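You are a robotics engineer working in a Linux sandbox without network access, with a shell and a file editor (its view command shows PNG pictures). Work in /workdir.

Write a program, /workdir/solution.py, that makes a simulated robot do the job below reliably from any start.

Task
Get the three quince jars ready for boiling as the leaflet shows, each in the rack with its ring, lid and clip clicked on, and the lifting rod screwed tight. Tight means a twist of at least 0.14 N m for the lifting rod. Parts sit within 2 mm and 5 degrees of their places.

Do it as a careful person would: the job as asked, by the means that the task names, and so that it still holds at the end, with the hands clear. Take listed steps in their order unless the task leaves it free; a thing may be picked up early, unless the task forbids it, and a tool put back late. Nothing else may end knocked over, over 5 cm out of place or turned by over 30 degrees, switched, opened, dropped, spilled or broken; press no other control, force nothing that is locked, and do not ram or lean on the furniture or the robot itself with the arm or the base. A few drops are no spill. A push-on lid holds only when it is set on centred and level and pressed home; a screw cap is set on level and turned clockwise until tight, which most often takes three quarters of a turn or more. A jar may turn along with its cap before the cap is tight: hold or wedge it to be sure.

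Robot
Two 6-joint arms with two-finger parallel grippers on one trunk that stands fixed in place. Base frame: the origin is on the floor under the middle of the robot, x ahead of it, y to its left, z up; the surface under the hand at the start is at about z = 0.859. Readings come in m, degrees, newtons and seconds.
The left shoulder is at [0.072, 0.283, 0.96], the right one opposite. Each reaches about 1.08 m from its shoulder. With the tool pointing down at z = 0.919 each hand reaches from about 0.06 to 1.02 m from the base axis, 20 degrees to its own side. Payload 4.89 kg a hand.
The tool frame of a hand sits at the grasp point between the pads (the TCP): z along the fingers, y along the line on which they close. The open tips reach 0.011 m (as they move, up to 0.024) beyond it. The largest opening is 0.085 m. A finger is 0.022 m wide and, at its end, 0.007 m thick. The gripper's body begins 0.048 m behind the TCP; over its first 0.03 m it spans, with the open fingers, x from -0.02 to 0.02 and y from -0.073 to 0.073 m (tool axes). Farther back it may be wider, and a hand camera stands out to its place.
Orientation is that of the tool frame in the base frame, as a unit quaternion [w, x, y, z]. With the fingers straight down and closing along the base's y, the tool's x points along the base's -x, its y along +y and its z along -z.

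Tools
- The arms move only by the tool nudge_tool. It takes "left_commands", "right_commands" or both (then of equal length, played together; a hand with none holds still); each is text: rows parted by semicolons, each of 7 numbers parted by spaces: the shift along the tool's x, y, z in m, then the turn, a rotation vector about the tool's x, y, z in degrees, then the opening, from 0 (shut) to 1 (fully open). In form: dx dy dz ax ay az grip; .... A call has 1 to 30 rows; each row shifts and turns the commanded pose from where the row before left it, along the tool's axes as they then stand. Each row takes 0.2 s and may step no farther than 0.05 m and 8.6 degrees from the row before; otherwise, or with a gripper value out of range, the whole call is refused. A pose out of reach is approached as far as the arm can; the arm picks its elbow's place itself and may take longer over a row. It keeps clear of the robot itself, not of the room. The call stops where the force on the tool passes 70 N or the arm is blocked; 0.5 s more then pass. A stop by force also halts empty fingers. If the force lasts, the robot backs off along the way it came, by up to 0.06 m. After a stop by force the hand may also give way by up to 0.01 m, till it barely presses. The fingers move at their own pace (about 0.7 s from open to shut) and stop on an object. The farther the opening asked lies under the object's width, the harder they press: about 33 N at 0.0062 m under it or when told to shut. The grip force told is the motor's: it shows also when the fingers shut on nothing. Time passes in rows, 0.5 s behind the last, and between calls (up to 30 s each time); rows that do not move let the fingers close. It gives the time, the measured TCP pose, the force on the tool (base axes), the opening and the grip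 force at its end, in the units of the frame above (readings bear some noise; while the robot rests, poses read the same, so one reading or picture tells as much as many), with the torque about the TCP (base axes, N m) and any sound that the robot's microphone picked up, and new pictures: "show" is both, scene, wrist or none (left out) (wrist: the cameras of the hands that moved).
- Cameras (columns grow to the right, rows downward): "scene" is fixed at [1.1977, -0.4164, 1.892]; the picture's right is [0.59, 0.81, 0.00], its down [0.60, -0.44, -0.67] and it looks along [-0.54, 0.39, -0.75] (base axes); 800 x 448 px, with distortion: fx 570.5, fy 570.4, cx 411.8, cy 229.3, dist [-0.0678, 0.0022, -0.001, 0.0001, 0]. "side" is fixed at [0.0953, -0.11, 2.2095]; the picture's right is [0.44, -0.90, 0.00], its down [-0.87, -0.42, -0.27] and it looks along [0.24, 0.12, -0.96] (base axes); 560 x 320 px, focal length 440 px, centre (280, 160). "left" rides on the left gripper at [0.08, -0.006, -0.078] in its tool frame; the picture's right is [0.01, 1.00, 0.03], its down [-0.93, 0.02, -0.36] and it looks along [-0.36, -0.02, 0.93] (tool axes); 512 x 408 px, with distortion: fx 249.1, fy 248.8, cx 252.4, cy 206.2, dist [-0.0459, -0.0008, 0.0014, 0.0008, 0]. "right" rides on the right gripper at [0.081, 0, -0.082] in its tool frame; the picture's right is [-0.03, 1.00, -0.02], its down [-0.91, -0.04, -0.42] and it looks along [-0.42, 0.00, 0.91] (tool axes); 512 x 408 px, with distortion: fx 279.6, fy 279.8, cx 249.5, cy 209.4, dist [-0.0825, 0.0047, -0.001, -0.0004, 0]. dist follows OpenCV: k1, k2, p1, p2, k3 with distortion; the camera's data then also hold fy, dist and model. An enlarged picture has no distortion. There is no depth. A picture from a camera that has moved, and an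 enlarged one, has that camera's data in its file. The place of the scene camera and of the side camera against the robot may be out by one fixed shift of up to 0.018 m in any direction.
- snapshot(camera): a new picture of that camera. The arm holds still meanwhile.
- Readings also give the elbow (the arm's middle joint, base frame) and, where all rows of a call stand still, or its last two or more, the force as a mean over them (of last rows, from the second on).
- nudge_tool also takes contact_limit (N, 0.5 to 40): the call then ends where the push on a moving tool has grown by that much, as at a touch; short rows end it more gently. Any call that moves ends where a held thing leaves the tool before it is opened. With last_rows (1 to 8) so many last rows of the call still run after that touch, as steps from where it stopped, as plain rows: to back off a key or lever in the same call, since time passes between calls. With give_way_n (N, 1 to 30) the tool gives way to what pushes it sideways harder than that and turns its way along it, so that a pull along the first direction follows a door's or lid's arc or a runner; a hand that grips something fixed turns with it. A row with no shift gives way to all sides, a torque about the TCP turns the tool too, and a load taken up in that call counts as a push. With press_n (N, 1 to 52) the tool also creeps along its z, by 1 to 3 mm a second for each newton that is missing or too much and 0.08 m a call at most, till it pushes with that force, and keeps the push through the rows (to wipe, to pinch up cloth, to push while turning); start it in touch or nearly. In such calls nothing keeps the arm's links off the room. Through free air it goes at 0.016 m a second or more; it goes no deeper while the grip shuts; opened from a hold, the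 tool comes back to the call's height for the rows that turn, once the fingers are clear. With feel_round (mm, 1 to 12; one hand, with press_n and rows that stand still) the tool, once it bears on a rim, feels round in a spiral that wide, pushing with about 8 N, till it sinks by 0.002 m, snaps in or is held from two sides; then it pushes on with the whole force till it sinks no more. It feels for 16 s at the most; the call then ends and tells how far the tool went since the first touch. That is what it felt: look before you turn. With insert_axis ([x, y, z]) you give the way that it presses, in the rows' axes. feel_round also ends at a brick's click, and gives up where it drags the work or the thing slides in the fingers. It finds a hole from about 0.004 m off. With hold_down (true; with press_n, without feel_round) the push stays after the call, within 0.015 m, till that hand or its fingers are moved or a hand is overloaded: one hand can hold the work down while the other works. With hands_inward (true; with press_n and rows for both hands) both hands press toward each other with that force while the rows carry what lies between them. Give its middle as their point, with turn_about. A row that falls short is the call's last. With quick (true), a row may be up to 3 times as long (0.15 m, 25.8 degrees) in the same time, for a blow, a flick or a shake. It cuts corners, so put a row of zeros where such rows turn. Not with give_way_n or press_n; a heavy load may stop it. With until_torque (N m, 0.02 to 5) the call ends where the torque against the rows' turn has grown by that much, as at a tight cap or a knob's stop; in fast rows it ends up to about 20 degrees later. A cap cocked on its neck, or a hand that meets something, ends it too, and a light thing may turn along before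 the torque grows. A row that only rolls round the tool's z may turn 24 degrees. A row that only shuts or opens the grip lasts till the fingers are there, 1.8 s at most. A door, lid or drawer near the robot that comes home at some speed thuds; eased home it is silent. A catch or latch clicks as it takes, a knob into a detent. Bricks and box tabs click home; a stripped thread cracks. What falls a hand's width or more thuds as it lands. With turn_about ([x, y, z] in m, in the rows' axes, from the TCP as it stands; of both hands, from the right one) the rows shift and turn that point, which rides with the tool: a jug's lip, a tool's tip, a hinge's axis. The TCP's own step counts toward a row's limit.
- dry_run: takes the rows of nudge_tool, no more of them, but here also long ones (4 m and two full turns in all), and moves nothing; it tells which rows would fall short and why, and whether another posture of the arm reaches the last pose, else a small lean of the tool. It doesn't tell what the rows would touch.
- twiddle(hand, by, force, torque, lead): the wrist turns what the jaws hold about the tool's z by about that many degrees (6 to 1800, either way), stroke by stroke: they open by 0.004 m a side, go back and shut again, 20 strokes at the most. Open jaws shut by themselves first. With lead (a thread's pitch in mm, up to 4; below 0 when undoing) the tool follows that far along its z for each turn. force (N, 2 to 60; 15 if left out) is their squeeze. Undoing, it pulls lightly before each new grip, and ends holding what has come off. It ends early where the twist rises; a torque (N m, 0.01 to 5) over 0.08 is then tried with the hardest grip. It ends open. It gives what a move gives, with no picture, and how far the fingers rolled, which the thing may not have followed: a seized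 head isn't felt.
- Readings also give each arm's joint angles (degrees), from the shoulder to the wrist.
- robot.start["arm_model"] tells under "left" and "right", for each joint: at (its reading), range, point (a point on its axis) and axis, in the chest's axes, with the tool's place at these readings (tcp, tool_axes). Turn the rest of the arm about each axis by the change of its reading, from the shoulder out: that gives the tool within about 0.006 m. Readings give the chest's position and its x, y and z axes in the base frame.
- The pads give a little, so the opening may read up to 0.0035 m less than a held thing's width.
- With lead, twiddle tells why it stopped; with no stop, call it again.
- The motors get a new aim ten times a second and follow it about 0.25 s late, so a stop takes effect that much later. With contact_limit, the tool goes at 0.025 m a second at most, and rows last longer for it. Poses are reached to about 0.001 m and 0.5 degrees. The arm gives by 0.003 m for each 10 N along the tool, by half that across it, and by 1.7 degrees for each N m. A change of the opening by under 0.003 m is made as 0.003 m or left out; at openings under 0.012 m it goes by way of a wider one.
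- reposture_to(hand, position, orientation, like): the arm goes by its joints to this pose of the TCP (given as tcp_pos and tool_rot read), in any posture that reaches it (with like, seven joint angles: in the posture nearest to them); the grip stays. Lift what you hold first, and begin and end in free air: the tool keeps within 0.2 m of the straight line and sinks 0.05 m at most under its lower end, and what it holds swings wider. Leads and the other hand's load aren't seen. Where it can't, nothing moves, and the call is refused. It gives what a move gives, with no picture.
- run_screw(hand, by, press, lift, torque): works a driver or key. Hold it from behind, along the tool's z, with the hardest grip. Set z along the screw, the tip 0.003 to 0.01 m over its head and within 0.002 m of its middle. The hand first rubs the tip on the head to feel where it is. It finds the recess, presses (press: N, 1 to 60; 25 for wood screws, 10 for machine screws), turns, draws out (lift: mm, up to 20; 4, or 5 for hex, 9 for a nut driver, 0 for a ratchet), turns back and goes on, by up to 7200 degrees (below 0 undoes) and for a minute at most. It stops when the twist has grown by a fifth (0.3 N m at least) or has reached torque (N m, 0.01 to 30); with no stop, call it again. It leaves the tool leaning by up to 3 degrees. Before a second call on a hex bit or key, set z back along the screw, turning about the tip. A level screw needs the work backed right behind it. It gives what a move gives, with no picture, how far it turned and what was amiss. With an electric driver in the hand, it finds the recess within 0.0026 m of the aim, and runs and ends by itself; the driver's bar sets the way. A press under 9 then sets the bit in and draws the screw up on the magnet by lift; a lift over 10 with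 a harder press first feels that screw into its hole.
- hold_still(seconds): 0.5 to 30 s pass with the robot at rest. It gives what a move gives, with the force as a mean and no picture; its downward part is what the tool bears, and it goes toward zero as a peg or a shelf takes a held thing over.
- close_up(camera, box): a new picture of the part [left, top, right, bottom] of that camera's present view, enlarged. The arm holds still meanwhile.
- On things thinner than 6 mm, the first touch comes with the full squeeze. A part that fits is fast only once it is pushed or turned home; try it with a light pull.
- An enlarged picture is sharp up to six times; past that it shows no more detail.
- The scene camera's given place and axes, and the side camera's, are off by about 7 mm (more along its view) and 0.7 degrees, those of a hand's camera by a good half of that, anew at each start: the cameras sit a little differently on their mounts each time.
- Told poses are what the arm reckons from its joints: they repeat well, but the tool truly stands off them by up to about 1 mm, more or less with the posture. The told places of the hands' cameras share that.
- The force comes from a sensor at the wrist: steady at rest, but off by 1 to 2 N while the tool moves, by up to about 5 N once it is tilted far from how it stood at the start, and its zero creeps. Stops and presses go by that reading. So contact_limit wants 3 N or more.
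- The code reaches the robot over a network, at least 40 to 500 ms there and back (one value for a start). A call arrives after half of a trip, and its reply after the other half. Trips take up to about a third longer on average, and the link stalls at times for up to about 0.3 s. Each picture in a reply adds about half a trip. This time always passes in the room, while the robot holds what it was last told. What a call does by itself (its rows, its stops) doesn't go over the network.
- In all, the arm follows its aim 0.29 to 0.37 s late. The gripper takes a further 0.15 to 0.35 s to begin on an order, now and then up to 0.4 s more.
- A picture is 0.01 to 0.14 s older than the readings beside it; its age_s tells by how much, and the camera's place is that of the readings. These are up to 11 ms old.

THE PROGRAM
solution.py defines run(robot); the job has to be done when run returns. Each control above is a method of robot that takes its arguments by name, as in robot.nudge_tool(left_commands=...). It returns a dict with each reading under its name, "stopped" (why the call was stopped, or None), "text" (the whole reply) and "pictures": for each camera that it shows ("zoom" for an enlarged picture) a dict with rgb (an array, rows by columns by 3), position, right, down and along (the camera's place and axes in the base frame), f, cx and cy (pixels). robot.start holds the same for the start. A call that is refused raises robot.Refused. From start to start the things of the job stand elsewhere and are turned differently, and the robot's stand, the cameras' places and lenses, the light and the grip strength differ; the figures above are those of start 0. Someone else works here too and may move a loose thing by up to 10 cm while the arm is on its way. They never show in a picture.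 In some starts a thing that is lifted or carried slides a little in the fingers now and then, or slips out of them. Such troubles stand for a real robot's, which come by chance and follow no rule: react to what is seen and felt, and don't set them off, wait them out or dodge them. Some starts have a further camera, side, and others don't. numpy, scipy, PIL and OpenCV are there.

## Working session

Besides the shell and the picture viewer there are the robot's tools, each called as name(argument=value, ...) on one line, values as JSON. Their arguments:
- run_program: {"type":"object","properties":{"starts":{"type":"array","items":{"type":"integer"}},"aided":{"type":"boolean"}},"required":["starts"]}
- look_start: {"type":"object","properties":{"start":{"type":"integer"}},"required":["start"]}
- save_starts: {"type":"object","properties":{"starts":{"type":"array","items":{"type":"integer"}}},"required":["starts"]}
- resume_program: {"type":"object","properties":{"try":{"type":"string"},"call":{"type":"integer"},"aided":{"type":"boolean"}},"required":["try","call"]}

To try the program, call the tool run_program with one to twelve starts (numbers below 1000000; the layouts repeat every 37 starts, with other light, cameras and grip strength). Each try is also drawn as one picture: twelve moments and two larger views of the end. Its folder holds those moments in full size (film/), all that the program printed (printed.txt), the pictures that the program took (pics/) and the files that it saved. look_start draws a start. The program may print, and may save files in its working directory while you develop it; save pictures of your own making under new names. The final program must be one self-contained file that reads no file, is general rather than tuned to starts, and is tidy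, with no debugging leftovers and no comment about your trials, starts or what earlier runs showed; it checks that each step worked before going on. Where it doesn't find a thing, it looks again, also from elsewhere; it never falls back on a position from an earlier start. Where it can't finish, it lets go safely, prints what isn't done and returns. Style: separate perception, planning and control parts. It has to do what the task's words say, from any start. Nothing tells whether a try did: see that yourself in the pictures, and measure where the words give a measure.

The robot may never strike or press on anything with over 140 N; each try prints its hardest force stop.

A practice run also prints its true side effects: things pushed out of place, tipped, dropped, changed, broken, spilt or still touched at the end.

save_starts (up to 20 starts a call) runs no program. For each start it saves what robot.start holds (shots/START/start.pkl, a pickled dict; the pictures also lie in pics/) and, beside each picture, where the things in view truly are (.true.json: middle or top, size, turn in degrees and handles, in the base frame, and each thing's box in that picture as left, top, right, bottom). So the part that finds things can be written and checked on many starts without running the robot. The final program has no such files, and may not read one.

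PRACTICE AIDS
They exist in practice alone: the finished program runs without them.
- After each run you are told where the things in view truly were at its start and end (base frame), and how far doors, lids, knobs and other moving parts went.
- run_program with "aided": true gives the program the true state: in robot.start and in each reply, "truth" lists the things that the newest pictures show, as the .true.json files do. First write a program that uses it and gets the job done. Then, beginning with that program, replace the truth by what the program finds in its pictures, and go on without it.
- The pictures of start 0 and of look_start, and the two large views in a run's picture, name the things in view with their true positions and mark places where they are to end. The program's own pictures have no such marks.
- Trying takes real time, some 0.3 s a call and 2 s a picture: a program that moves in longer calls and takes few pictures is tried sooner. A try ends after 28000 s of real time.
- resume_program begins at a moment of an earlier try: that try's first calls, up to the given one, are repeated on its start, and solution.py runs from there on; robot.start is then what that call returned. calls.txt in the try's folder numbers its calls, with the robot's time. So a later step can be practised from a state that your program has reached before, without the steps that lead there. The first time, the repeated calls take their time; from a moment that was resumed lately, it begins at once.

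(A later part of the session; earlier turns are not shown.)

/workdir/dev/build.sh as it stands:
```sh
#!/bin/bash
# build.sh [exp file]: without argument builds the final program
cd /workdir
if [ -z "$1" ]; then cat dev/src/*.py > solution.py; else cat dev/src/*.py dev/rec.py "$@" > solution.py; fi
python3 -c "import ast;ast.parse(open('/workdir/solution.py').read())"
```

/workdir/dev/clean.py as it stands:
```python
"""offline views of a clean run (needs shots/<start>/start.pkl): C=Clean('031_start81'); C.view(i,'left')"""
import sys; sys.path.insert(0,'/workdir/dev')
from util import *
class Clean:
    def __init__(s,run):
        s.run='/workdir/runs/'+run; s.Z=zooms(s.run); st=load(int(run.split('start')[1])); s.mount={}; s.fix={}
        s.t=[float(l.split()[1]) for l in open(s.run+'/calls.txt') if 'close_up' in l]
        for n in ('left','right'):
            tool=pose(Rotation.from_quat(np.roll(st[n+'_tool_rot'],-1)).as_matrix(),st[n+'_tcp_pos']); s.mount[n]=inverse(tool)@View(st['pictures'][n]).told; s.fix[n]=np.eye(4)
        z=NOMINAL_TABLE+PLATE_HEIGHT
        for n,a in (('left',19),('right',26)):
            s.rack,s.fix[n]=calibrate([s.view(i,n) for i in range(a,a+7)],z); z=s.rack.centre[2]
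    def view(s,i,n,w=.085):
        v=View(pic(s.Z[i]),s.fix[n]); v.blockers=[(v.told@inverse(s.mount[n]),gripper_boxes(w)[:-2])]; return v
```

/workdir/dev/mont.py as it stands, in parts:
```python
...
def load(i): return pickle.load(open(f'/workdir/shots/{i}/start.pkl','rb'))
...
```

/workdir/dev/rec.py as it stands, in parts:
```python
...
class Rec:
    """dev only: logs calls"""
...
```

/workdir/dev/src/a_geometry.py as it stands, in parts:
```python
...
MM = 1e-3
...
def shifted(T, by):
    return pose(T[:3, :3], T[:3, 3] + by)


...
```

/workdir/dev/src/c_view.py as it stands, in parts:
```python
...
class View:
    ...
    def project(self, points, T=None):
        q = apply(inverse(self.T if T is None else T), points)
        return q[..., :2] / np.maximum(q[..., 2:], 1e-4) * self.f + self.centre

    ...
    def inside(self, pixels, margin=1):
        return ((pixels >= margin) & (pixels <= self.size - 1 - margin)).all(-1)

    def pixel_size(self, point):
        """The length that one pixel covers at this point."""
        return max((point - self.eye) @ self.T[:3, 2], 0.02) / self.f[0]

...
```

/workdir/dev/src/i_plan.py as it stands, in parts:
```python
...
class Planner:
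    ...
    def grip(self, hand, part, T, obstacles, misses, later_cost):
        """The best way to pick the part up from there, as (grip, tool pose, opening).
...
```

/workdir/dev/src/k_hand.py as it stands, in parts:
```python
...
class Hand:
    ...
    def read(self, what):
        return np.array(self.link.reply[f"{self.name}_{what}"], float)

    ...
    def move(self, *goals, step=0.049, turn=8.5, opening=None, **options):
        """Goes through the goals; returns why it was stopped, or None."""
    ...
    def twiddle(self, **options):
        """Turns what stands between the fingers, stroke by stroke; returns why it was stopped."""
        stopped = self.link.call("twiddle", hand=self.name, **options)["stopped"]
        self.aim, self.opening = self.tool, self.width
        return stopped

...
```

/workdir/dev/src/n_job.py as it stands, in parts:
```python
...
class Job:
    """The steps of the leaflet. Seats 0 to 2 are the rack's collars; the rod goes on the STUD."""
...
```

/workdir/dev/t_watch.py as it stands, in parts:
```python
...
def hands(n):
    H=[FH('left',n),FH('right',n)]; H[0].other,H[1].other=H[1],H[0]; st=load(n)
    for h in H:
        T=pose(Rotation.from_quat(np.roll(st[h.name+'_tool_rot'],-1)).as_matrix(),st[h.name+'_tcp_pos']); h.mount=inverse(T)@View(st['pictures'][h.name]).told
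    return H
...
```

run_program(starts=[134,135,136,137,138,139,140,141,142,143,144,162])

```text
start 134: the program ran to its end; ended at 1773 s after 783 calls; force stops 0; side effects: none; picture: runs/054_start134/film.png
truly, at the start (base frame, m): bottling rack middle [0.528, 0.116, 0.874], turned 22.0 degrees; bottling jar middle [0.433, 0.344, 0.907], turned 83.0 degrees; rubber ring middle [0.65, -0.048, 0.879], turned 1.0 degrees; glass lid middle [0.45, -0.057, 0.877], turned 52.0 degrees; bottling jar middle [0.485, 0.503, 0.907], turned 20.0 degrees; rubber ring middle [0.66, -0.134, 0.879], turned -175.0 degrees; glass lid middle [0.574, -0.129, 0.877], turned 5.0 degrees; bottling jar middle [0.528, 0.409, 0.907], turned -74.0 degrees; rubber ring middle [0.665, -0.222, 0.879], turned 175.0 degrees; glass lid middle [0.56, -0.223, 0.877], turned 2.0 degrees; spring clip middle [0.554, 0.27, 0.874], turned 9.0 degrees; spring clip middle [0.627, 0.511, 0.877], turned 140.0 degrees; spring clip middle [0.705, 0.395, 0.873], turned 153.0 degrees; lifting rod middle [0.575, 0.547, 0.878], turned 102.0 degrees; bottling rack left board middle [0.536, 0.41, 0.88], turned -83.0 degrees; bottling rack right board middle [0.591, -0.141, 0.868], turned -86.0 degrees
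truly, at the end (base frame, m): bottling rack middle [0.528, 0.116, 0.874], turned 22.0 degrees; bottling jar middle [0.494, 0.072, 0.903], turned 30.0 degrees; rubber ring middle [0.492, 0.078, 0.932], turned 111.0 degrees; glass lid middle [0.583, 0.109, 0.94], turned 55.0 degrees; bottling jar middle [0.582, 0.109, 0.903], turned -27.0 degrees; rubber ring middle [0.58, 0.114, 0.932], turned 112.0 degrees; glass lid middle [0.507, 0.167, 0.94], turned 32.0 degrees; bottling jar middle [0.507, 0.167, 0.903], turned -102.0 degrees; rubber ring middle [0.505, 0.172, 0.932], turned 112.0 degrees; glass lid middle [0.494, 0.073, 0.94], turned 39.0 degrees; spring clip middle [0.507, 0.167, 0.94], turned 22.0 degrees; spring clip middle [0.582, 0.109, 0.94], turned 22.0 degrees; spring clip middle [0.494, 0.072, 0.94], turned 22.0 degrees; lifting rod middle [0.528, 0.116, 0.951], turned -166.0 degrees; bottling rack left board middle [0.536, 0.41, 0.88], turned -83.0 degrees
truly, parts that move: fondue fork drawer slides from 0 (shut) to 361 (open) mm: 0 at the start, 0 to 0 on the way, 0 at the end; linen drawer slides from 0 (shut) to 361 (open) mm: 0 at the start, 0 to 0 on the way, 0 at the end
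All three jars are closed in the rack, and the lifting rod is tight.

start 135: the program ran to its end; ended at 2404 s after 1431 calls; force stops 0; side effects: none; picture: runs/054_start135/film.png
truly, at the start (base frame, m): bottling rack middle [0.702, -0.051, 0.878], turned 169.0 degrees; bottling jar middle [0.537, 0.079, 0.889], turned 161.0 degrees; rubber ring middle [0.727, -0.203, 0.885], turned -178.0 degrees; glass lid middle [0.552, -0.229, 0.882], turned 144.0 degrees; bottling jar middle [0.785, 0.344, 0.909], turned 67.0 degrees; rubber ring middle [0.731, -0.291, 0.885], turned -1.0 degrees; glass lid middle [0.523, -0.339, 0.882], turned -9.0 degrees; bottling jar middle [0.702, 0.341, 0.909], turned 130.0 degrees; rubber ring middle [0.732, -0.377, 0.885], turned -26.0 degrees; glass lid middle [0.616, -0.36, 0.882], turned 42.0 degrees; spring clip middle [0.85, 0.202, 0.881], turned -151.0 degrees; spring clip middle [0.62, 0.17, 0.881], turned -95.0 degrees; spring clip middle [0.702, 0.256, 0.881], turned -169.0 degrees; lifting rod middle [0.711, 0.043, 0.876], turned 4.0 degrees; bottling rack right board middle [0.663, -0.287, 0.874], turned -91.0 degrees; hazelnut cup middle [0.831, -0.519, 0.901], turned -124.0 degrees
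truly, at the end (base frame, m): bottling rack middle [0.702, -0.051, 0.878], turned 169.0 degrees; bottling jar middle [0.662, -0.017, 0.905], turned -119.0 degrees; rubber ring middle [0.691, -0.109, 0.933], turned -101.0 degrees; glass lid middle [0.752, -0.034, 0.941], turned 163.0 degrees; bottling jar middle [0.752, -0.034, 0.905], turned 72.0 degrees; rubber ring middle [0.751, -0.04, 0.933], turned -101.0 degrees; glass lid middle [0.693, -0.103, 0.941], turned -4.0 degrees; bottling jar middle [0.692, -0.103, 0.905], turned 134.0 degrees; rubber ring middle [0.661, -0.023, 0.933], turned -102.0 degrees; glass lid middle [0.663, -0.016, 0.941], turned 68.0 degrees; spring clip middle [0.752, -0.034, 0.94], turned -11.0 degrees; spring clip middle [0.704, 0.152, 0.881], turned -95.0 degrees; spring clip middle [0.692, -0.103, 0.94], turned -11.0 degrees; lifting rod middle [0.711, 0.043, 0.876], turned 4.0 degrees; bottling rack right board middle [0.662, -0.288, 0.874], turned -91.0 degrees
truly, parts that move: linen drawer slides from 0 (shut) to 361 (open) mm: 0 at the start, 0 to 0 on the way, 0 at the end; fondue fork drawer slides from 0 (shut) to 361 (open) mm: 0 at the start, 0 to 0 on the way, 0 at the end
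Trying again: the clip slipped out of the fingers.
Giving up: no loose clip is to be seen.
Not fitted: clip, rod

start 136: the program ran to its end; ended at 1960 s after 855 calls; force stops 0; side effects: none; picture: runs/054_start136/film.png
truly, at the start (base frame, m): bottling rack middle [0.611, -0.044, 0.884], turned -106.0 degrees; bottling jar middle [0.651, 0.247, 0.916], turned -102.0 degrees; rubber ring middle [0.664, -0.238, 0.89], turned -175.0 degrees; glass lid middle [0.494, -0.273, 0.888], turned -9.0 degrees; bottling jar middle [0.515, 0.254, 0.916], turned 161.0 degrees; rubber ring middle [0.663, -0.335, 0.89], turned -177.0 degrees; glass lid middle [0.48, -0.372, 0.888], turned 71.0 degrees; bottling jar middle [0.839, 0.202, 0.896], turned -99.0 degrees; rubber ring middle [0.658, -0.433, 0.89], turned 162.0 degrees; glass lid middle [0.522, -0.43, 0.888], turned 0.0 degrees; spring clip middle [0.478, 0.099, 0.89], turned -106.0 degrees; spring clip middle [0.766, 0.296, 0.887], turned -94.0 degrees; spring clip middle [0.587, 0.183, 0.887], turned -169.0 degrees; lifting rod middle [0.551, 0.349, 0.889], turned 86.0 degrees; bottling rack left board middle [0.639, 0.218, 0.89], turned -101.0 degrees; bottling rack right board middle [0.595, -0.334, 0.879], turned -91.0 degrees
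truly, at the end (base frame, m): bottling rack middle [0.611, -0.044, 0.884], turned -106.0 degrees; bottling jar middle [0.572, -0.081, 0.913], turned -133.0 degrees; rubber ring middle [0.604, 0.007, 0.941], turned -16.0 degrees; glass lid middle [0.573, -0.082, 0.949], turned 15.0 degrees; bottling jar middle [0.663, -0.059, 0.913], turned 131.0 degrees; rubber ring middle [0.578, -0.083, 0.941], turned -15.0 degrees; glass lid middle [0.599, 0.009, 0.949], turned 111.0 degrees; bottling jar middle [0.598, 0.009, 0.913], turned -137.0 degrees; rubber ring middle [0.668, -0.061, 0.941], turned -17.0 degrees; glass lid middle [0.663, -0.06, 0.949], turned 9.0 degrees; spring clip middle [0.572, -0.081, 0.949], turned 74.0 degrees; spring clip middle [0.598, 0.009, 0.949], turned 74.0 degrees; spring clip middle [0.663, -0.059, 0.949], turned 74.0 degrees; lifting rod middle [0.611, -0.044, 0.959], turned 141.0 degrees; bottling rack right board middle [0.595, -0.334, 0.879], turned -91.0 degrees; raclette cheese slice middle [0.529, 0.648, 0.877]
Trying again: the jar slipped out of the fingers.
Trying again: the rod slipped out of the fingers.
All three jars are closed in the rack, and the lifting rod is tight.

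start 137: the program ran to its end; ended at 1862 s after 951 calls; force stops 0; side effects: none; picture: runs/054_start137/film.png
truly, at the start (base frame, m): bottling rack middle [0.707, 0.122, 0.875], turned 6.0 degrees; bottling jar middle [0.574, 0.363, 0.909], turned -66.0 degrees; rubber ring middle [0.765, -0.03, 0.881], turned 22.0 degrees; glass lid middle [0.638, -0.032, 0.879], turned 97.0 degrees; bottling jar middle [0.652, 0.491, 0.909], turned 128.0 degrees; rubber ring middle [0.776, -0.116, 0.881], turned 28.0 degrees; glass lid middle [0.586, -0.107, 0.879], turned -17.0 degrees; bottling jar middle [0.643, 0.398, 0.909], turned -153.0 degrees; rubber ring middle [0.784, -0.203, 0.881], turned 26.0 degrees; glass lid middle [0.613, -0.261, 0.879], turned 58.0 degrees; spring clip middle [0.729, 0.56, 0.873], turned -109.0 degrees; spring clip middle [0.582, 0.469, 0.878], turned 23.0 degrees; spring clip middle [0.824, 0.381, 0.875], turned 128.0 degrees; lifting rod middle [0.563, 0.274, 0.878], turned -136.0 degrees; bottling rack right board middle [0.709, -0.122, 0.87], turned -84.0 degrees; bottling rack left board middle [0.667, 0.399, 0.881], turned -87.0 degrees
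truly, at the end (base frame, m): bottling rack middle [0.707, 0.122, 0.875], turned 6.0 degrees; bottling jar middle [0.663, 0.089, 0.905], turned -66.0 degrees; rubber ring middle [0.758, 0.104, 0.934], turned 98.0 degrees; glass lid middle [0.702, 0.177, 0.942], turned 126.0 degrees; bottling jar middle [0.759, 0.099, 0.905], turned 100.0 degrees; rubber ring middle [0.701, 0.184, 0.934], turned 95.0 degrees; glass lid middle [0.662, 0.09, 0.942], turned 0.0 degrees; bottling jar middle [0.702, 0.177, 0.905], turned 167.0 degrees; rubber ring middle [0.662, 0.096, 0.934], turned 96.0 degrees; glass lid middle [0.759, 0.099, 0.942], turned -2.0 degrees; spring clip middle [0.759, 0.099, 0.942], turned -174.0 degrees; spring clip middle [0.702, 0.177, 0.942], turned 6.0 degrees; spring clip middle [0.663, 0.089, 0.942], turned 7.0 degrees; lifting rod middle [0.707, 0.122, 0.953], turned 111.0 degrees; bottling rack left board middle [0.667, 0.399, 0.881], turned -87.0 degrees
All three jars are closed in the rack, and the lifting rod is tight.

start 138: the program ran to its end; ended at 2256 s after 1098 calls; force stops 0; side effects: none; picture: runs/054_start138/film.png
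truly, at the start (base frame, m): bottling rack middle [0.578, 0.169, 0.882], turned -83.0 degrees; bottling jar middle [0.555, 0.429, 0.915], turned 167.0 degrees; rubber ring middle [0.673, -0.002, 0.889], turned -21.0 degrees; glass lid middle [0.468, 0.012, 0.887], turned -154.0 degrees; bottling jar middle [0.501, 0.519, 0.915], turned 62.0 degrees; rubber ring middle [0.667, -0.093, 0.889], turned 180.0 degrees; glass lid middle [0.485, -0.059, 0.887], turned 131.0 degrees; bottling jar middle [0.722, 0.248, 0.894], turned 16.0 degrees; rubber ring middle [0.665, -0.174, 0.889], turned -179.0 degrees; glass lid middle [0.576, -0.156, 0.887], turned 30.0 degrees; spring clip middle [0.53, 0.317, 0.885], turned 69.0 degrees; spring clip middle [0.46, 0.415, 0.885], turned -152.0 degrees; spring clip middle [0.747, 0.309, 0.881], turned -88.0 degrees; lifting rod middle [0.643, 0.391, 0.892], turned -168.0 degrees; bottling rack left board middle [0.591, 0.428, 0.888], turned -88.0 degrees; bottling rack right board middle [0.601, -0.089, 0.878], turned -91.0 degrees
truly, at the end (base frame, m): bottling rack middle [0.578, 0.169, 0.882], turned -83.0 degrees; bottling jar middle [0.546, 0.214, 0.911], turned 141.0 degrees; rubber ring middle [0.563, 0.118, 0.94], turned 10.0 degrees; glass lid middle [0.633, 0.176, 0.948], turned -127.0 degrees; bottling jar middle [0.633, 0.176, 0.911], turned 21.0 degrees; rubber ring middle [0.551, 0.214, 0.94], turned 4.0 degrees; glass lid middle [0.545, 0.213, 0.948], turned 135.0 degrees; bottling jar middle [0.557, 0.118, 0.911], turned 95.0 degrees; rubber ring middle [0.639, 0.176, 0.94], turned 8.0 degrees; glass lid middle [0.557, 0.119, 0.948], turned 57.0 degrees; spring clip middle [0.633, 0.176, 0.948], turned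 97.0 degrees; spring clip middle [0.546, 0.214, 0.948], turned 94.0 degrees; spring clip middle [0.557, 0.118, 0.948], turned 96.0 degrees; lifting rod middle [0.578, 0.169, 0.959], turned 31.0 degrees; bottling rack left board middle [0.591, 0.428, 0.888], turned -88.0 degrees
Trying again: the clip could not be reached.
Trying again: the clip has to be taken another way.
All three jars are closed in the rack, and the lifting rod is tight.

start 139: the program ran to its end; ended at 1605 s after 829 calls; force stops 0; side effects: none; picture: runs/054_start139/film.png
truly, at the start (base frame, m): bottling rack middle [0.575, 0.023, 0.873], turned 82.0 degrees; bottling jar middle [0.531, 0.363, 0.907], turned 54.0 degrees; rubber ring middle [0.663, -0.186, 0.879], turned 3.0 degrees; glass lid middle [0.531, -0.152, 0.877], turned 43.0 degrees; bottling jar middle [0.671, 0.397, 0.907], turned 146.0 degrees; rubber ring middle [0.661, -0.277, 0.879], turned 178.0 degrees; glass lid middle [0.474, -0.248, 0.877], turned 71.0 degrees; bottling jar middle [0.637, 0.326, 0.907], turned -138.0 degrees; rubber ring middle [0.661, -0.361, 0.879], turned -175.0 degrees; glass lid middle [0.569, -0.306, 0.877], turned -132.0 degrees; spring clip middle [0.755, 0.275, 0.876], turned -64.0 degrees; spring clip middle [0.704, 0.252, 0.876], turned -63.0 degrees; spring clip middle [0.732, 0.366, 0.876], turned 73.0 degrees; lifting rod middle [0.553, 0.223, 0.883], turned 6.0 degrees; bottling rack left board middle [0.623, 0.274, 0.879], turned -92.0 degrees; bottling rack right board middle [0.594, -0.274, 0.868], turned -90.0 degrees
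truly, at the end (base frame, m): bottling rack middle [0.575, 0.023, 0.873], turned 82.0 degrees; bottling jar middle [0.596, -0.029, 0.903], turned -4.0 degrees; rubber ring middle [0.604, 0.067, 0.932], turned 171.0 degrees; glass lid middle [0.61, 0.066, 0.94], turned 63.0 degrees; bottling jar middle [0.61, 0.066, 0.903], turned 111.0 degrees; rubber ring middle [0.59, -0.029, 0.932], turned 169.0 degrees; glass lid middle [0.596, -0.029, 0.94], turned 97.0 degrees; bottling jar middle [0.52, 0.03, 0.903], turned -178.0 degrees; rubber ring middle [0.514, 0.031, 0.932], turned 171.0 degrees; glass lid middle [0.52, 0.031, 0.94], turned -100.0 degrees; spring clip middle [0.596, -0.029, 0.94], turned 82.0 degrees; spring clip middle [0.61, 0.066, 0.94], turned 82.0 degrees; spring clip middle [0.52, 0.03, 0.94], turned 82.0 degrees; lifting rod middle [0.575, 0.023, 0.951], turned -33.0 degrees; bottling rack right board middle [0.594, -0.274, 0.868], turned -90.0 degrees; bottling rack left board middle [0.623, 0.274, 0.879], turned -92.0 degrees
Trying again: the jar slipped out of the fingers.
Trying again: the jar is no longer where it was.
All three jars are closed in the rack, and the lifting rod is tight.

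start 140: the program ran to its end; ended at 1733 s after 904 calls; force stops 0; side effects: none; picture: runs/054_start140/film.png
truly, at the start (base frame, m): bottling rack middle [0.489, 0.015, 0.884], turned -102.0 degrees; bottling jar middle [0.382, 0.333, 0.917], turned -135.0 degrees; rubber ring middle [0.556, -0.182, 0.891], turned -15.0 degrees; glass lid middle [0.442, -0.129, 0.888], turned -173.0 degrees; bottling jar middle [0.631, 0.404, 0.917], turned -143.0 degrees; rubber ring middle [0.542, -0.27, 0.891], turned -10.0 degrees; glass lid middle [0.35, -0.257, 0.888], turned 76.0 degrees; bottling jar middle [0.597, 0.253, 0.917], turned 58.0 degrees; rubber ring middle [0.53, -0.35, 0.891], turned -180.0 degrees; glass lid middle [0.413, -0.362, 0.888], turned -69.0 degrees; spring clip middle [0.584, 0.342, 0.887], turned -46.0 degrees; spring clip middle [0.415, 0.233, 0.887], turned 13.0 degrees; spring clip middle [0.512, 0.221, 0.903], turned 74.0 degrees; lifting rod middle [0.503, 0.405, 0.893], turned 14.0 degrees; hazelnut cup middle [0.659, -0.467, 0.907], turned -122.0 degrees; oat cup middle [0.653, -0.627, 0.907], turned -122.0 degrees
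truly, at the end (base frame, m): bottling rack middle [0.489, 0.015, 0.884], turned -102.0 degrees; bottling jar middle [0.471, 0.067, 0.913], turned -178.0 degrees; rubber ring middle [0.458, -0.027, 0.942], turned -12.0 degrees; glass lid middle [0.452, -0.026, 0.95], turned -170.0 degrees; bottling jar middle [0.543, 0.004, 0.913], turned 100.0 degrees; rubber ring middle [0.476, 0.066, 0.942], turned -12.0 degrees; glass lid middle [0.472, 0.067, 0.95], turned 98.0 degrees; bottling jar middle [0.452, -0.026, 0.913], turned 31.0 degrees; rubber ring middle [0.549, 0.003, 0.942], turned -12.0 degrees; glass lid middle [0.543, 0.004, 0.95], turned -26.0 degrees; spring clip middle [0.452, -0.026, 0.95], turned 78.0 degrees; spring clip middle [0.471, 0.067, 0.95], turned 78.0 degrees; spring clip middle [0.543, 0.004, 0.95], turned -102.0 degrees; lifting rod middle [0.489, 0.015, 0.961], turned 15.0 degrees; bottling rack left board middle [0.518, 0.303, 0.89], turned -106.0 degrees; bottling rack right board middle [0.482, -0.256, 0.879], turned -101.0 degrees
Trying again: the clip slipped out of the fingers.
All three jars are closed in the rack, and the lifting rod is tight.

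start 141: the program ran to its end; ended at 1980 s after 916 calls; force stops 0; side effects: none; picture: runs/054_start141/film.png
truly, at the start (base frame, m): bottling rack middle [0.733, 0.046, 0.87], turned 15.0 degrees; bottling jar middle [0.566, 0.345, 0.902], turned 65.0 degrees; rubber ring middle [0.767, -0.123, 0.876], turned -1.0 degrees; glass lid middle [0.627, -0.112, 0.874], turned 107.0 degrees; bottling jar middle [0.678, 0.465, 0.902], turned 175.0 degrees; rubber ring middle [0.774, -0.212, 0.876], turned -169.0 degrees; glass lid middle [0.649, -0.244, 0.874], turned -55.0 degrees; bottling jar middle [0.673, 0.353, 0.902], turned 82.0 degrees; rubber ring middle [0.775, -0.304, 0.876], turned -178.0 degrees; glass lid middle [0.663, -0.308, 0.874], turned -107.0 degrees; spring clip middle [0.804, 0.359, 0.869], turned 129.0 degrees; spring clip middle [0.547, 0.255, 0.873], turned -122.0 degrees; spring clip middle [0.828, 0.196, 0.861], turned -5.0 degrees; lifting rod middle [0.579, 0.45, 0.873], turned -143.0 degrees; bottling rack right board middle [0.703, -0.214, 0.865], turned -90.0 degrees; hazelnut cup middle [0.896, -0.406, 0.893], turned -115.0 degrees
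truly, at the end (base frame, m): bottling rack middle [0.732, 0.046, 0.87], turned 14.0 degrees; bottling jar middle [0.784, 0.03, 0.898], turned 43.0 degrees; rubber ring middle [0.783, 0.035, 0.926], turned 105.0 degrees; glass lid middle [0.784, 0.03, 0.934], turned 101.0 degrees; bottling jar middle [0.694, 0.009, 0.898], turned 139.0 degrees; rubber ring middle [0.719, 0.103, 0.926], turned 105.0 degrees; glass lid middle [0.694, 0.009, 0.934], turned -35.0 degrees; bottling jar middle [0.72, 0.098, 0.898], turned 66.0 degrees; rubber ring middle [0.693, 0.014, 0.926], turned 105.0 degrees; glass lid middle [0.72, 0.098, 0.934], turned -47.0 degrees; spring clip middle [0.72, 0.098, 0.934], turned 14.0 degrees; spring clip middle [0.784, 0.03, 0.934], turned 14.0 degrees; spring clip middle [0.694, 0.009, 0.934], turned 14.0 degrees; lifting rod middle [0.732, 0.046, 0.944], turned 114.0 degrees; bottling rack left board middle [0.651, 0.341, 0.876], turned -89.0 degrees
truly, parts that move: linen drawer slides from 0 (shut) to 361 (open) mm: 0 at the start, 0 to 0 on the way, 0 at the end; fondue fork drawer slides from 0 (shut) to 361 (open) mm: 0 at the start, 0 to 0 on the way, 0 at the end
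Trying again: the ring slipped out of the fingers.
Trying again: the clip could not be reached.
All three jars are closed in the rack, and the lifting rod is tight.

start 142: the program ran to its end; ended at 1614 s after 782 calls; force stops 0; side effects: none; picture: runs/054_start142/film.png
truly, at the start (base frame, m): bottling rack middle [0.649, 0.075, 0.869], turned 90.0 degrees; bottling jar middle [0.559, 0.446, 0.902], turned -51.0 degrees; rubber ring middle [0.65, -0.105, 0.876], turned 178.0 degrees; glass lid middle [0.464, -0.124, 0.873], turned -18.0 degrees; bottling jar middle [0.636, 0.351, 0.902], turned 56.0 degrees; rubber ring middle [0.647, -0.195, 0.876], turned 169.0 degrees; glass lid middle [0.533, -0.156, 0.873], turned 61.0 degrees; bottling jar middle [0.565, 0.215, 0.902], turned -152.0 degrees; rubber ring middle [0.636, -0.28, 0.876], turned 178.0 degrees; glass lid middle [0.516, -0.285, 0.873], turned -145.0 degrees; spring clip middle [0.777, 0.334, 0.872], turned -147.0 degrees; spring clip middle [0.728, 0.436, 0.872], turned -8.0 degrees; spring clip middle [0.749, 0.214, 0.888], turned 25.0 degrees; lifting rod middle [0.616, 0.41, 0.878], turned -164.0 degrees; bottling rack left board middle [0.637, 0.32, 0.875], turned -90.0 degrees; bottling rack right board middle [0.58, -0.188, 0.864], turned -95.0 degrees
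truly, at the end (base frame, m): bottling rack middle [0.649, 0.075, 0.869], turned 90.0 degrees; bottling jar middle [0.677, 0.027, 0.898], turned -91.0 degrees; rubber ring middle [0.587, 0.074, 0.927], turned 179.0 degrees; glass lid middle [0.676, 0.123, 0.935], turned -3.0 degrees; bottling jar middle [0.593, 0.074, 0.898], turned 20.0 degrees; rubber ring middle [0.67, 0.124, 0.927], turned 175.0 degrees; glass lid middle [0.594, 0.074, 0.935], turned 56.0 degrees; bottling jar middle [0.676, 0.123, 0.898], turned -140.0 degrees; rubber ring middle [0.671, 0.027, 0.927], turned 178.0 degrees; glass lid middle [0.676, 0.027, 0.935], turned -115.0 degrees; spring clip middle [0.676, 0.123, 0.935], turned 87.0 degrees; spring clip middle [0.593, 0.074, 0.935], turned 90.0 degrees; spring clip middle [0.677, 0.027, 0.935], turned -90.0 degrees; lifting rod middle [0.649, 0.075, 0.946], turned -67.0 degrees; bottling rack left board middle [0.637, 0.32, 0.875], turned -90.0 degrees
truly, parts that move: fondue fork drawer slides from 0 (shut) to 361 (open) mm: 0 at the start, 0 to 0 on the way, 0 at the end; linen drawer slides from 0 (shut) to 361 (open) mm: 0 at the start, 0 to 0 on the way, 0 at the end
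All three jars are closed in the rack, and the lifting rod is tight.

start 143: the program ran to its end; ended at 1541 s after 779 calls; force stops 0; side effects: none; picture: runs/054_start143/film.png
truly, at the start (base frame, m): bottling rack middle [0.683, -0.018, 0.867], turned -82.0 degrees; bottling jar middle [0.55, 0.347, 0.899], turned -80.0 degrees; rubber ring middle [0.762, -0.182, 0.875], turned 7.0 degrees; glass lid middle [0.568, -0.222, 0.872], turned -110.0 degrees; bottling jar middle [0.563, 0.193, 0.899], turned -41.0 degrees; rubber ring middle [0.764, -0.272, 0.875], turned 180.0 degrees; glass lid middle [0.688, -0.284, 0.872], turned -124.0 degrees; bottling jar middle [0.755, 0.402, 0.899], turned -70.0 degrees; rubber ring middle [0.764, -0.358, 0.875], turned 4.0 degrees; glass lid middle [0.686, -0.357, 0.872], turned 70.0 degrees; spring clip middle [0.808, 0.233, 0.87], turned 134.0 degrees; spring clip middle [0.714, 0.272, 0.87], turned -41.0 degrees; spring clip middle [0.836, 0.147, 0.859], turned 25.0 degrees; lifting rod middle [0.761, 0.15, 0.933], turned 9.0 degrees; bottling rack left board middle [0.673, 0.262, 0.873], turned -79.0 degrees; bottling rack right board middle [0.699, -0.272, 0.863], turned -89.0 degrees
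truly, at the end (base frame, m): bottling rack middle [0.684, -0.017, 0.867], turned -83.0 degrees; bottling jar middle [0.736, -0.01, 0.895], turned -103.0 degrees; rubber ring middle [0.658, 0.027, 0.923], turned 8.0 degrees; glass lid middle [0.736, -0.011, 0.931], turned -93.0 degrees; bottling jar middle [0.652, 0.026, 0.895], turned -60.0 degrees; rubber ring middle [0.742, -0.01, 0.923], turned 8.0 degrees; glass lid middle [0.652, 0.026, 0.931], turned -93.0 degrees; bottling jar middle [0.664, -0.066, 0.895], turned -93.0 degrees; rubber ring middle [0.669, -0.065, 0.923], turned 8.0 degrees; glass lid middle [0.663, -0.066, 0.931], turned 72.0 degrees; spring clip middle [0.664, -0.066, 0.931], turned 97.0 degrees; spring clip middle [0.736, -0.01, 0.931], turned 97.0 degrees; spring clip middle [0.652, 0.026, 0.931], turned 97.0 degrees; lifting rod middle [0.684, -0.017, 0.941], turned -7.0 degrees
All three jars are closed in the rack, and the lifting rod is tight.

start 144: the program ran to its end; ended at 1810 s after 875 calls; force stops 0; side effects: none; picture: runs/054_start144/film.png
truly, at the start (base frame, m): bottling rack middle [0.702, 0.094, 0.867], turned -179.0 degrees; bottling jar middle [0.491, 0.387, 0.898], turned 171.0 degrees; rubber ring middle [0.757, -0.081, 0.875], turned -178.0 degrees; glass lid middle [0.651, -0.084, 0.872], turned 169.0 degrees; bottling jar middle [0.707, 0.474, 0.898], turned -82.0 degrees; rubber ring middle [0.767, -0.171, 0.875], turned -161.0 degrees; glass lid middle [0.66, -0.169, 0.872], turned 139.0 degrees; bottling jar middle [0.809, 0.365, 0.887], turned 161.0 degrees; rubber ring middle [0.774, -0.267, 0.875], turned -170.0 degrees; glass lid middle [0.584, -0.21, 0.872],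 turned -87.0 degrees; spring clip middle [0.554, 0.486, 0.859], turned 19.0 degrees; spring clip middle [0.688, 0.373, 0.87], turned -48.0 degrees; spring clip middle [0.798, 0.305, 0.864], turned 93.0 degrees; lifting rod middle [0.524, 0.295, 0.872], turned 159.0 degrees; bottling rack left board middle [0.635, 0.345, 0.873], turned -76.0 degrees; bottling rack right board middle [0.7, -0.182, 0.864], turned -83.0 degrees
truly, at the end (base frame, m): bottling rack middle [0.703, 0.095, 0.867], turned 179.0 degrees; bottling jar middle [0.703, 0.043, 0.895], turned 130.0 degrees; rubber ring middle [0.703, 0.037, 0.921], turned -91.0 degrees; glass lid middle [0.658, 0.122, 0.929], turned -177.0 degrees; bottling jar middle [0.749, 0.12, 0.895], turned -97.0 degrees; rubber ring middle [0.658, 0.116, 0.921], turned -92.0 degrees; glass lid middle [0.702, 0.042, 0.929], turned 142.0 degrees; bottling jar middle [0.659, 0.122, 0.895], turned 145.0 degrees; rubber ring middle [0.749, 0.115, 0.921], turned -91.0 degrees; glass lid middle [0.749, 0.12, 0.929], turned -57.0 degrees; spring clip middle [0.749, 0.12, 0.929], turned -1.0 degrees; spring clip middle [0.659, 0.122, 0.929], turned -1.0 degrees; spring clip middle [0.703, 0.043, 0.929], turned -1.0 degrees; lifting rod middle [0.703, 0.095, 0.939], turned 35.0 degrees; bottling rack left board middle [0.635, 0.345, 0.873], turned -76.0 degrees
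truly, parts that move: fondue fork drawer slides from 0 (shut) to 361 (open) mm: 0 at the start, 0 to 0 on the way, 0 at the end
Trying again: the clip is no longer where it was.
All three jars are closed in the rack, and the lifting rod is tight.

start 162: the program ran to its end; ended at 1895 s after 973 calls; force stops 0; side effects: none; picture: runs/054_start162/film.png
truly, at the start (base frame, m): bottling rack middle [0.469, 0.106, 0.873], turned 104.0 degrees; bottling jar middle [0.453, 0.376, 0.905], turned -173.0 degrees; rubber ring middle [0.575, -0.056, 0.88], turned -3.0 degrees; glass lid middle [0.384, -0.03, 0.877], turned 157.0 degrees; bottling jar middle [0.535, 0.589, 0.884], turned 175.0 degrees; rubber ring middle [0.566, -0.148, 0.88], turned -24.0 degrees; glass lid middle [0.432, -0.131, 0.877], turned 24.0 degrees; bottling jar middle [0.731, 0.345, 0.884], turned 90.0 degrees; rubber ring middle [0.562, -0.242, 0.88], turned 172.0 degrees; glass lid middle [0.441, -0.205, 0.877], turned 122.0 degrees; spring clip middle [0.627, 0.402, 0.875], turned 75.0 degrees; spring clip middle [0.611, 0.517, 0.875], turned -139.0 degrees; spring clip middle [0.532, 0.396, 0.875], turned -79.0 degrees; lifting rod middle [0.469, 0.5, 0.882], turned -7.0 degrees; bottling rack left board middle [0.528, 0.4, 0.878], turned -96.0 degrees; orange half middle [0.795, 0.486, 0.889], turned 89.0 degrees
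truly, at the end (base frame, m): bottling rack middle [0.469, 0.106, 0.873], turned 104.0 degrees; bottling jar middle [0.484, 0.157, 0.901], turned 141.0 degrees; rubber ring middle [0.411, 0.092, 0.929], turned -167.0 degrees; glass lid middle [0.484, 0.157, 0.937], turned 171.0 degrees; bottling jar middle [0.507, 0.067, 0.901], turned 106.0 degrees; rubber ring middle [0.478, 0.156, 0.929], turned -164.0 degrees; glass lid middle [0.417, 0.093, 0.937], turned 31.0 degrees; bottling jar middle [0.416, 0.093, 0.901], turned 93.0 degrees; rubber ring middle [0.502, 0.066, 0.929], turned -167.0 degrees; glass lid middle [0.506, 0.068, 0.937], turned 155.0 degrees; spring clip middle [0.416, 0.093, 0.937], turned 104.0 degrees; spring clip middle [0.484, 0.157, 0.937], turned 104.0 degrees; spring clip middle [0.507, 0.067, 0.937], turned 104.0 degrees; lifting rod middle [0.469, 0.106, 0.947], turned -139.0 degrees; bottling rack left board middle [0.528, 0.4, 0.878], turned -96.0 degrees; hazelnut cup middle [0.68, -0.361, 0.896], turned -121.0 degrees
Trying again: the lid is no longer where it was.
All three jars are closed in the rack, and the lifting rod is tight.
```

```bash
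cd /workdir
cat > solution.py <<'E'
def run(robot):
    def state(tag):
        tr=robot.snapshot(camera='left')['truth']
        near=lambda t:abs(t['centre'][0]-.657)<.012 and abs(t['centre'][1]-.163)<.012
        print(tag,[(t['name'].split()[-1],t['yaw'],t['tilt']) for t in tr if near(t) or t['name'] in('bottling rack','lifting rod')])
    say=lambda r:print([r.get(k) for k in('t','right_tcp_pos','right_force','fingers rolled','strokes','stopped')],r['right_joint angles'][-1],r['text'].split('\n')[-1])
    say(robot.start)
    for by in(148,148,296,296):
        r=robot.twiddle(hand='right',by=by,lead=1.25,torque=.1); say(r); state('')
E
```

```text
(no output)
```

View /workdir/runs/054_start135/film.png

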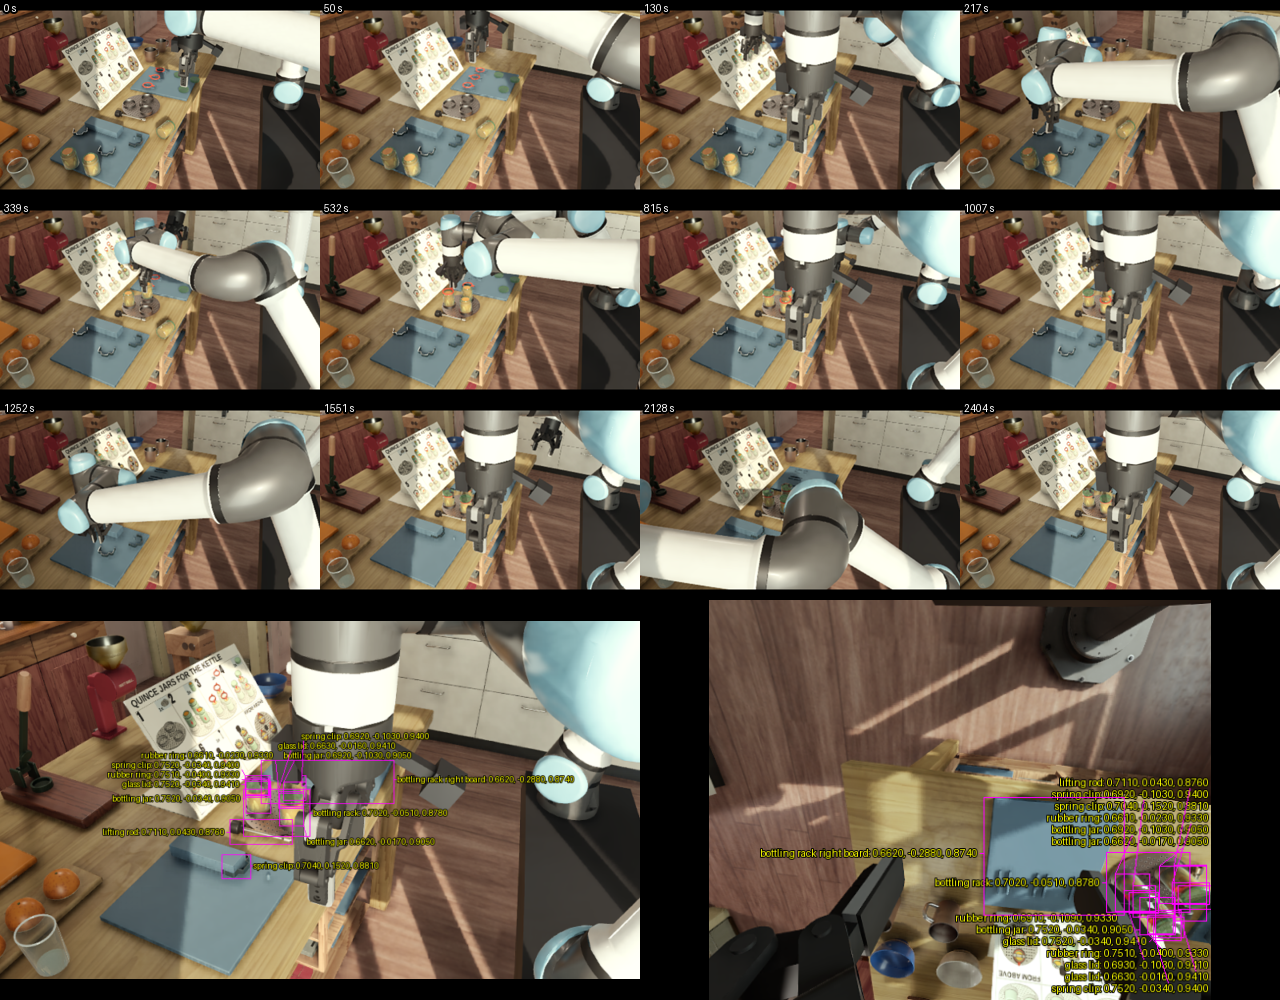

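save_starts(starts=[135,142,138])

```text
shots/135: start.pkl, pics/000_scene.true.json, pics/000_right.true.json, pics/000_left.true.json, pics/000_side.true.json
shots/142: start.pkl, pics/000_scene.true.json, pics/000_right.true.json, pics/000_left.true.json, pics/000_side.true.json
shots/138: start.pkl, pics/000_scene.true.json, pics/000_right.true.json, pics/000_left.true.json, pics/000_side.true.json
```

resume_program(try="046_start127", call=761, aided=true)

```text
start 127: the program ran to its end; ended at 1496 s after 8 calls; force stops 0; side effects: the hand isn't clear of pj handle; picture: runs/056_start127/film.png
truly, at the start (base frame, m): bottling rack middle [0.645, 0.112, 0.866], turned 105.0 degrees; bottling jar middle [0.613, 0.479, 0.898], turned 29.0 degrees; rubber ring middle [0.765, -0.048, 0.874], turned -177.0 degrees; glass lid middle [0.668, -0.054, 0.871], turned 53.0 degrees; bottling jar middle [0.728, 0.486, 0.898], turned -27.0 degrees; rubber ring middle [0.755, -0.14, 0.874], turned 176.0 degrees; glass lid middle [0.555, -0.107, 0.871], turned 76.0 degrees; bottling jar middle [0.832, 0.437, 0.898], turned 151.0 degrees; rubber ring middle [0.744, -0.233, 0.874], turned 178.0 degrees; glass lid middle [0.617, -0.129, 0.871], turned 173.0 degrees; spring clip middle [0.7, 0.402, 0.869], turned 42.0 degrees; spring clip middle [0.797, 0.274, 0.883], turned -169.0 degrees; spring clip middle [0.612, 0.415, 0.869], turned 175.0 degrees; lifting rod middle [0.614, 0.313, 0.879], turned -7.0 degrees; bottling rack left board middle [0.7, 0.398, 0.872], turned -103.0 degrees; bottling rack right board middle [0.687, -0.136, 0.862], turned -95.0 degrees
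truly, at the end (base frame, m): bottling rack middle [0.645, 0.111, 0.866], turned 105.0 degrees; bottling jar middle [0.683, 0.074, 0.894], turned 29.0 degrees; rubber ring middle [0.589, 0.095, 0.922], turned -165.0 degrees; glass lid middle [0.683, 0.074, 0.93], turned 68.0 degrees; bottling jar middle [0.659, 0.163, 0.894], turned -6.0 degrees; rubber ring middle [0.654, 0.161, 0.922], turned -163.0 degrees; glass lid middle [0.594, 0.097, 0.93], turned 86.0 degrees; bottling jar middle [0.594, 0.097, 0.894], turned 136.0 degrees; rubber ring middle [0.677, 0.072, 0.922], turned -164.0 degrees; glass lid middle [0.659, 0.162, 0.93], turned -166.0 degrees; spring clip middle [0.659, 0.163, 0.93], turned 106.0 degrees; spring clip middle [0.594, 0.097, 0.93], turned 105.0 degrees; spring clip middle [0.683, 0.074, 0.93], turned 105.0 degrees; lifting rod middle [0.645, 0.111, 0.943], turned 94.0 degrees; bottling rack left board middle [0.7, 0.398, 0.872], turned -103.0 degrees; bottling rack right board middle [0.687, -0.136, 0.862], turned -95.0 degrees
[1392.4, [0.6448, 0.1108, 1.021], [-0.1, 0.0, -1.1], None, None, None] 162.6 chest axes: [[1.0, 0.0, 0.0], [0.0, 1.0, 0.0], [0.0, 0.0, 1.0]]
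[1418.2, [0.645, 0.1109, 1.021], [-0.1, 0.4, -0.6], 148.0, 3, None] 130.5 strokes: 3
 [('rack', 105.0, 0), ('jar', -7.0, 0), ('ring', -164.0, 0), ('lid', -166.0, 0), ('clip', 105.0, 0), ('rod', 112.0, 0)]
[1444.6, [0.6448, 0.1113, 1.021], [-0.3, -0.1, -1.0], 148.0, 3, None] 98.1 strokes: 3
 [('rack', 105.0, 0), ('jar', -7.0, 0), ('ring', -164.0, 0), ('lid', -166.0, 0), ('clip', 105.0, 0), ('rod', -36.0, 0)]
[1474.4, [0.645, 0.1114, 1.02], [0.0, 0.0, -0.3], 296.0, 3, None] 34.2 strokes: 3
 [('rack', 105.0, 0), ('jar', -7.0, 0), ('ring', -164.0, 0), ('lid', -166.0, 0), ('clip', 105.0, 0), ('rod', 29.0, 0)]
[1495.5, [0.6449, 0.1111, 1.0191], [-0.3, 0.6, -1.2], 296.0, 3, None] 149.7 strokes: 3
 [('rack', 105.0, 0), ('jar', -6.0, 0), ('ring', -163.0, 0), ('lid', -166.0, 0), ('clip', 106.0, 0), ('rod', 94.0, 0)]
```

```bash
cd /workdir && cat > dev/e_127.py <<'E'


def run(robot):
    robot=Rec(robot); job=Job(robot); hand=job.hands[1]
    def state():
        tr=robot.snapshot(camera='left')['truth']
        return [int(t['yaw']) for n in('bottling jar','rubber ring') for t in tr if t['name']==n],[t['centre'][:2] for t in tr if t['name']=='bottling rack']
    home=hand.aim; op=hand.opening; print(state())
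    for d in((0,0),(0,.7),(0,-.7),(.7,0),(-.7,0),(0,1.5),(0,-1.5),(1.5,0),(-1.5,0)):
        F=[]
        for k in range(3):
            hand.move(shifted(home,np.array([*d,0])*MM)); hand.grip(0); F.append(hand.read('force').tolist()); hand.grip(op)
        print(d,np.round((hand.tool-home)[:2,3]/MM,1),F,*state())
E
dev/build.sh dev/e_127.py; cat > dev/t_135.py <<'E'
import sys; sys.path.insert(0,'/workdir/dev')
from clean import *
C=Clean('054_start135')
print(len(C.Z),C.rack.centre,C.rack.scale,C.rack.table)
J=np.array([.704,.152,.881]); out=[]
for i,f in enumerate(C.Z):
    if C.t[i]<1200: continue
    p=json.load(open(f[:-4]+'.json')); e=np.array(p['position']); v=C.view(i,'left'); q=v.project(J)
    if v.inside(q,60) and v.pixel_size(J)<.0008: out.append(f'{i}:t{C.t[i]:.0f} z{e[2]:.2f} px{v.pixel_size(J)*1e3:.2f}')
print(*out,sep='; ')
E
python3 dev/t_135.py
```

```text
621 [ 0.703 -0.051  0.872] 0.9384472259440071 0.8643721106243303
322:t1225 z1.13 px0.62; 323:t1227 z1.13 px0.69; 324:t1229 z1.13 px0.61; 331:t1283 z1.14 px0.57; 346:t1392 z1.13 px0.77; 348:t1396 z1.13 px0.77; 349:t1400 z1.05 px0.24; 350:t1406 z1.05 px0.24; 421:t1657 z1.13 px0.62; 422:t1659 z1.13 px0.70; 423:t1661 z1.13 px0.61; 424:t1665 z1.05 px0.24; 425:t1671 z1.05 px0.24; 426:t1681 z1.05 px0.21; 427:t1687 z1.05 px0.28; 457:t1886 z1.13 px0.65; 458:t1888 z1.13 px0.74; 576:t2142 z1.13 px0.61; 577:t2144 z1.13 px0.70; 578:t2146 z1.13 px0.61; 579:t2150 z1.05 px0.24; 580:t2156 z1.05 px0.24; 583:t2180 z1.05 px0.21; 584:t2186 z1.05 px0.28
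```

resume_program(try="046_start127", call=761, aided=true)

```text
start 127: the program ran to its end; ended at 1514 s after 94 calls; force stops 0; side effects: the hand isn't clear of pj handle; picture: runs/057_start127/film.png
truly, at the start (base frame, m): bottling rack middle [0.645, 0.112, 0.866], turned 105.0 degrees; bottling jar middle [0.613, 0.479, 0.898], turned 29.0 degrees; rubber ring middle [0.765, -0.048, 0.874], turned -177.0 degrees; glass lid middle [0.668, -0.054, 0.871], turned 53.0 degrees; bottling jar middle [0.728, 0.486, 0.898], turned -27.0 degrees; rubber ring middle [0.755, -0.14, 0.874], turned 176.0 degrees; glass lid middle [0.555, -0.107, 0.871], turned 76.0 degrees; bottling jar middle [0.832, 0.437, 0.898], turned 151.0 degrees; rubber ring middle [0.744, -0.233, 0.874], turned 178.0 degrees; glass lid middle [0.617, -0.129, 0.871], turned 173.0 degrees; spring clip middle [0.7, 0.402, 0.869], turned 42.0 degrees; spring clip middle [0.797, 0.274, 0.883], turned -169.0 degrees; spring clip middle [0.612, 0.415, 0.869], turned 175.0 degrees; lifting rod middle [0.614, 0.313, 0.879], turned -7.0 degrees; bottling rack left board middle [0.7, 0.398, 0.872], turned -103.0 degrees; bottling rack right board middle [0.687, -0.136, 0.862], turned -95.0 degrees
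truly, at the end (base frame, m): bottling rack middle [0.645, 0.111, 0.866], turned 105.0 degrees; bottling jar middle [0.683, 0.074, 0.894], turned 29.0 degrees; rubber ring middle [0.589, 0.095, 0.922], turned -165.0 degrees; glass lid middle [0.683, 0.074, 0.93], turned 68.0 degrees; bottling jar middle [0.659, 0.163, 0.894], turned -6.0 degrees; rubber ring middle [0.654, 0.161, 0.922], turned -162.0 degrees; glass lid middle [0.594, 0.097, 0.93], turned 86.0 degrees; bottling jar middle [0.594, 0.097, 0.894], turned 136.0 degrees; rubber ring middle [0.677, 0.072, 0.922], turned -164.0 degrees; glass lid middle [0.66, 0.163, 0.93], turned -158.0 degrees; spring clip middle [0.659, 0.163, 0.93], turned 105.0 degrees; spring clip middle [0.594, 0.097, 0.93], turned 105.0 degrees; spring clip middle [0.683, 0.074, 0.93], turned 105.0 degrees; lifting rod middle [0.645, 0.111, 0.946], turned -101.0 degrees; bottling rack left board middle [0.7, 0.398, 0.872], turned -103.0 degrees; bottling rack right board middle [0.687, -0.136, 0.862], turned -95.0 degrees
([29, -7, 136, -165, -164, -164], [[0.645, 0.111]])
(0, 0) [-0.3  0.2] [[-1.0, 1.1, -0.3], [-0.5, 0.5, -0.6], [0.0, 0.6, -0.5]] [29, -6, 136, -165, -162, -164] [[0.645, 0.111]]
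(0, 0.7) [0.2 1.1] [[0.5, -0.1, -0.7], [0.4, -0.1, -0.7], [0.3, 0.2, 1.3]] [29, -6, 136, -165, -162, -164] [[0.645, 0.111]]
(0, -0.7) [ 0.5 -0.8] [[-1.7, 2.2, -1.0], [1.1, 3.1, -0.7], [-2.1, 1.8, -1.1]] [29, -6, 136, -165, -162, -164] [[0.645, 0.111]]
(0.7, 0) [0.9 0.6] [[-2.1, 1.7, -1.0], [-2.4, 2.4, -0.6], [-1.7, 2.1, -0.3]] [29, -6, 136, -165, -162, -164] [[0.645, 0.111]]
(-0.7, 0) [-0.6  0. ] [[1.2, -0.8, -0.2], [1.3, -0.7, -0.7], [0.7, -0.5, -1.1]] [29, -6, 136, -165, -162, -164] [[0.645, 0.111]]
(0, 1.5) [0.2 1.6] [[0.8, -0.8, -0.6], [1.3, -0.6, 1.9], [2.4, -1.7, -0.6]] [29, -6, 136, -165, -162, -164] [[0.645, 0.111]]
(0, -1.5) [-0.4 -0.1] [[-1.5, 2.4, -1.1], [-2.3, 2.0, -0.9], [-0.9, 4.1, -0.7]] [29, -6, 136, -165, -162, -164] [[0.645, 0.111]]
(1.5, 0) [2.1 0.4] [[-2.6, 1.5, -0.8], [-2.7, 2.6, -0.8], [-2.7, 1.5, -1.2]] [29, -6, 136, -165, -162, -164] [[0.645, 0.111]]
(-1.5, 0) [-1.2  0.8] [[2.8, -0.8, -0.7], [2.2, -1.4, -0.5], [1.8, -2.1, 0.0]] [29, -6, 136, -165, -162, -164] [[0.645, 0.111]]
```

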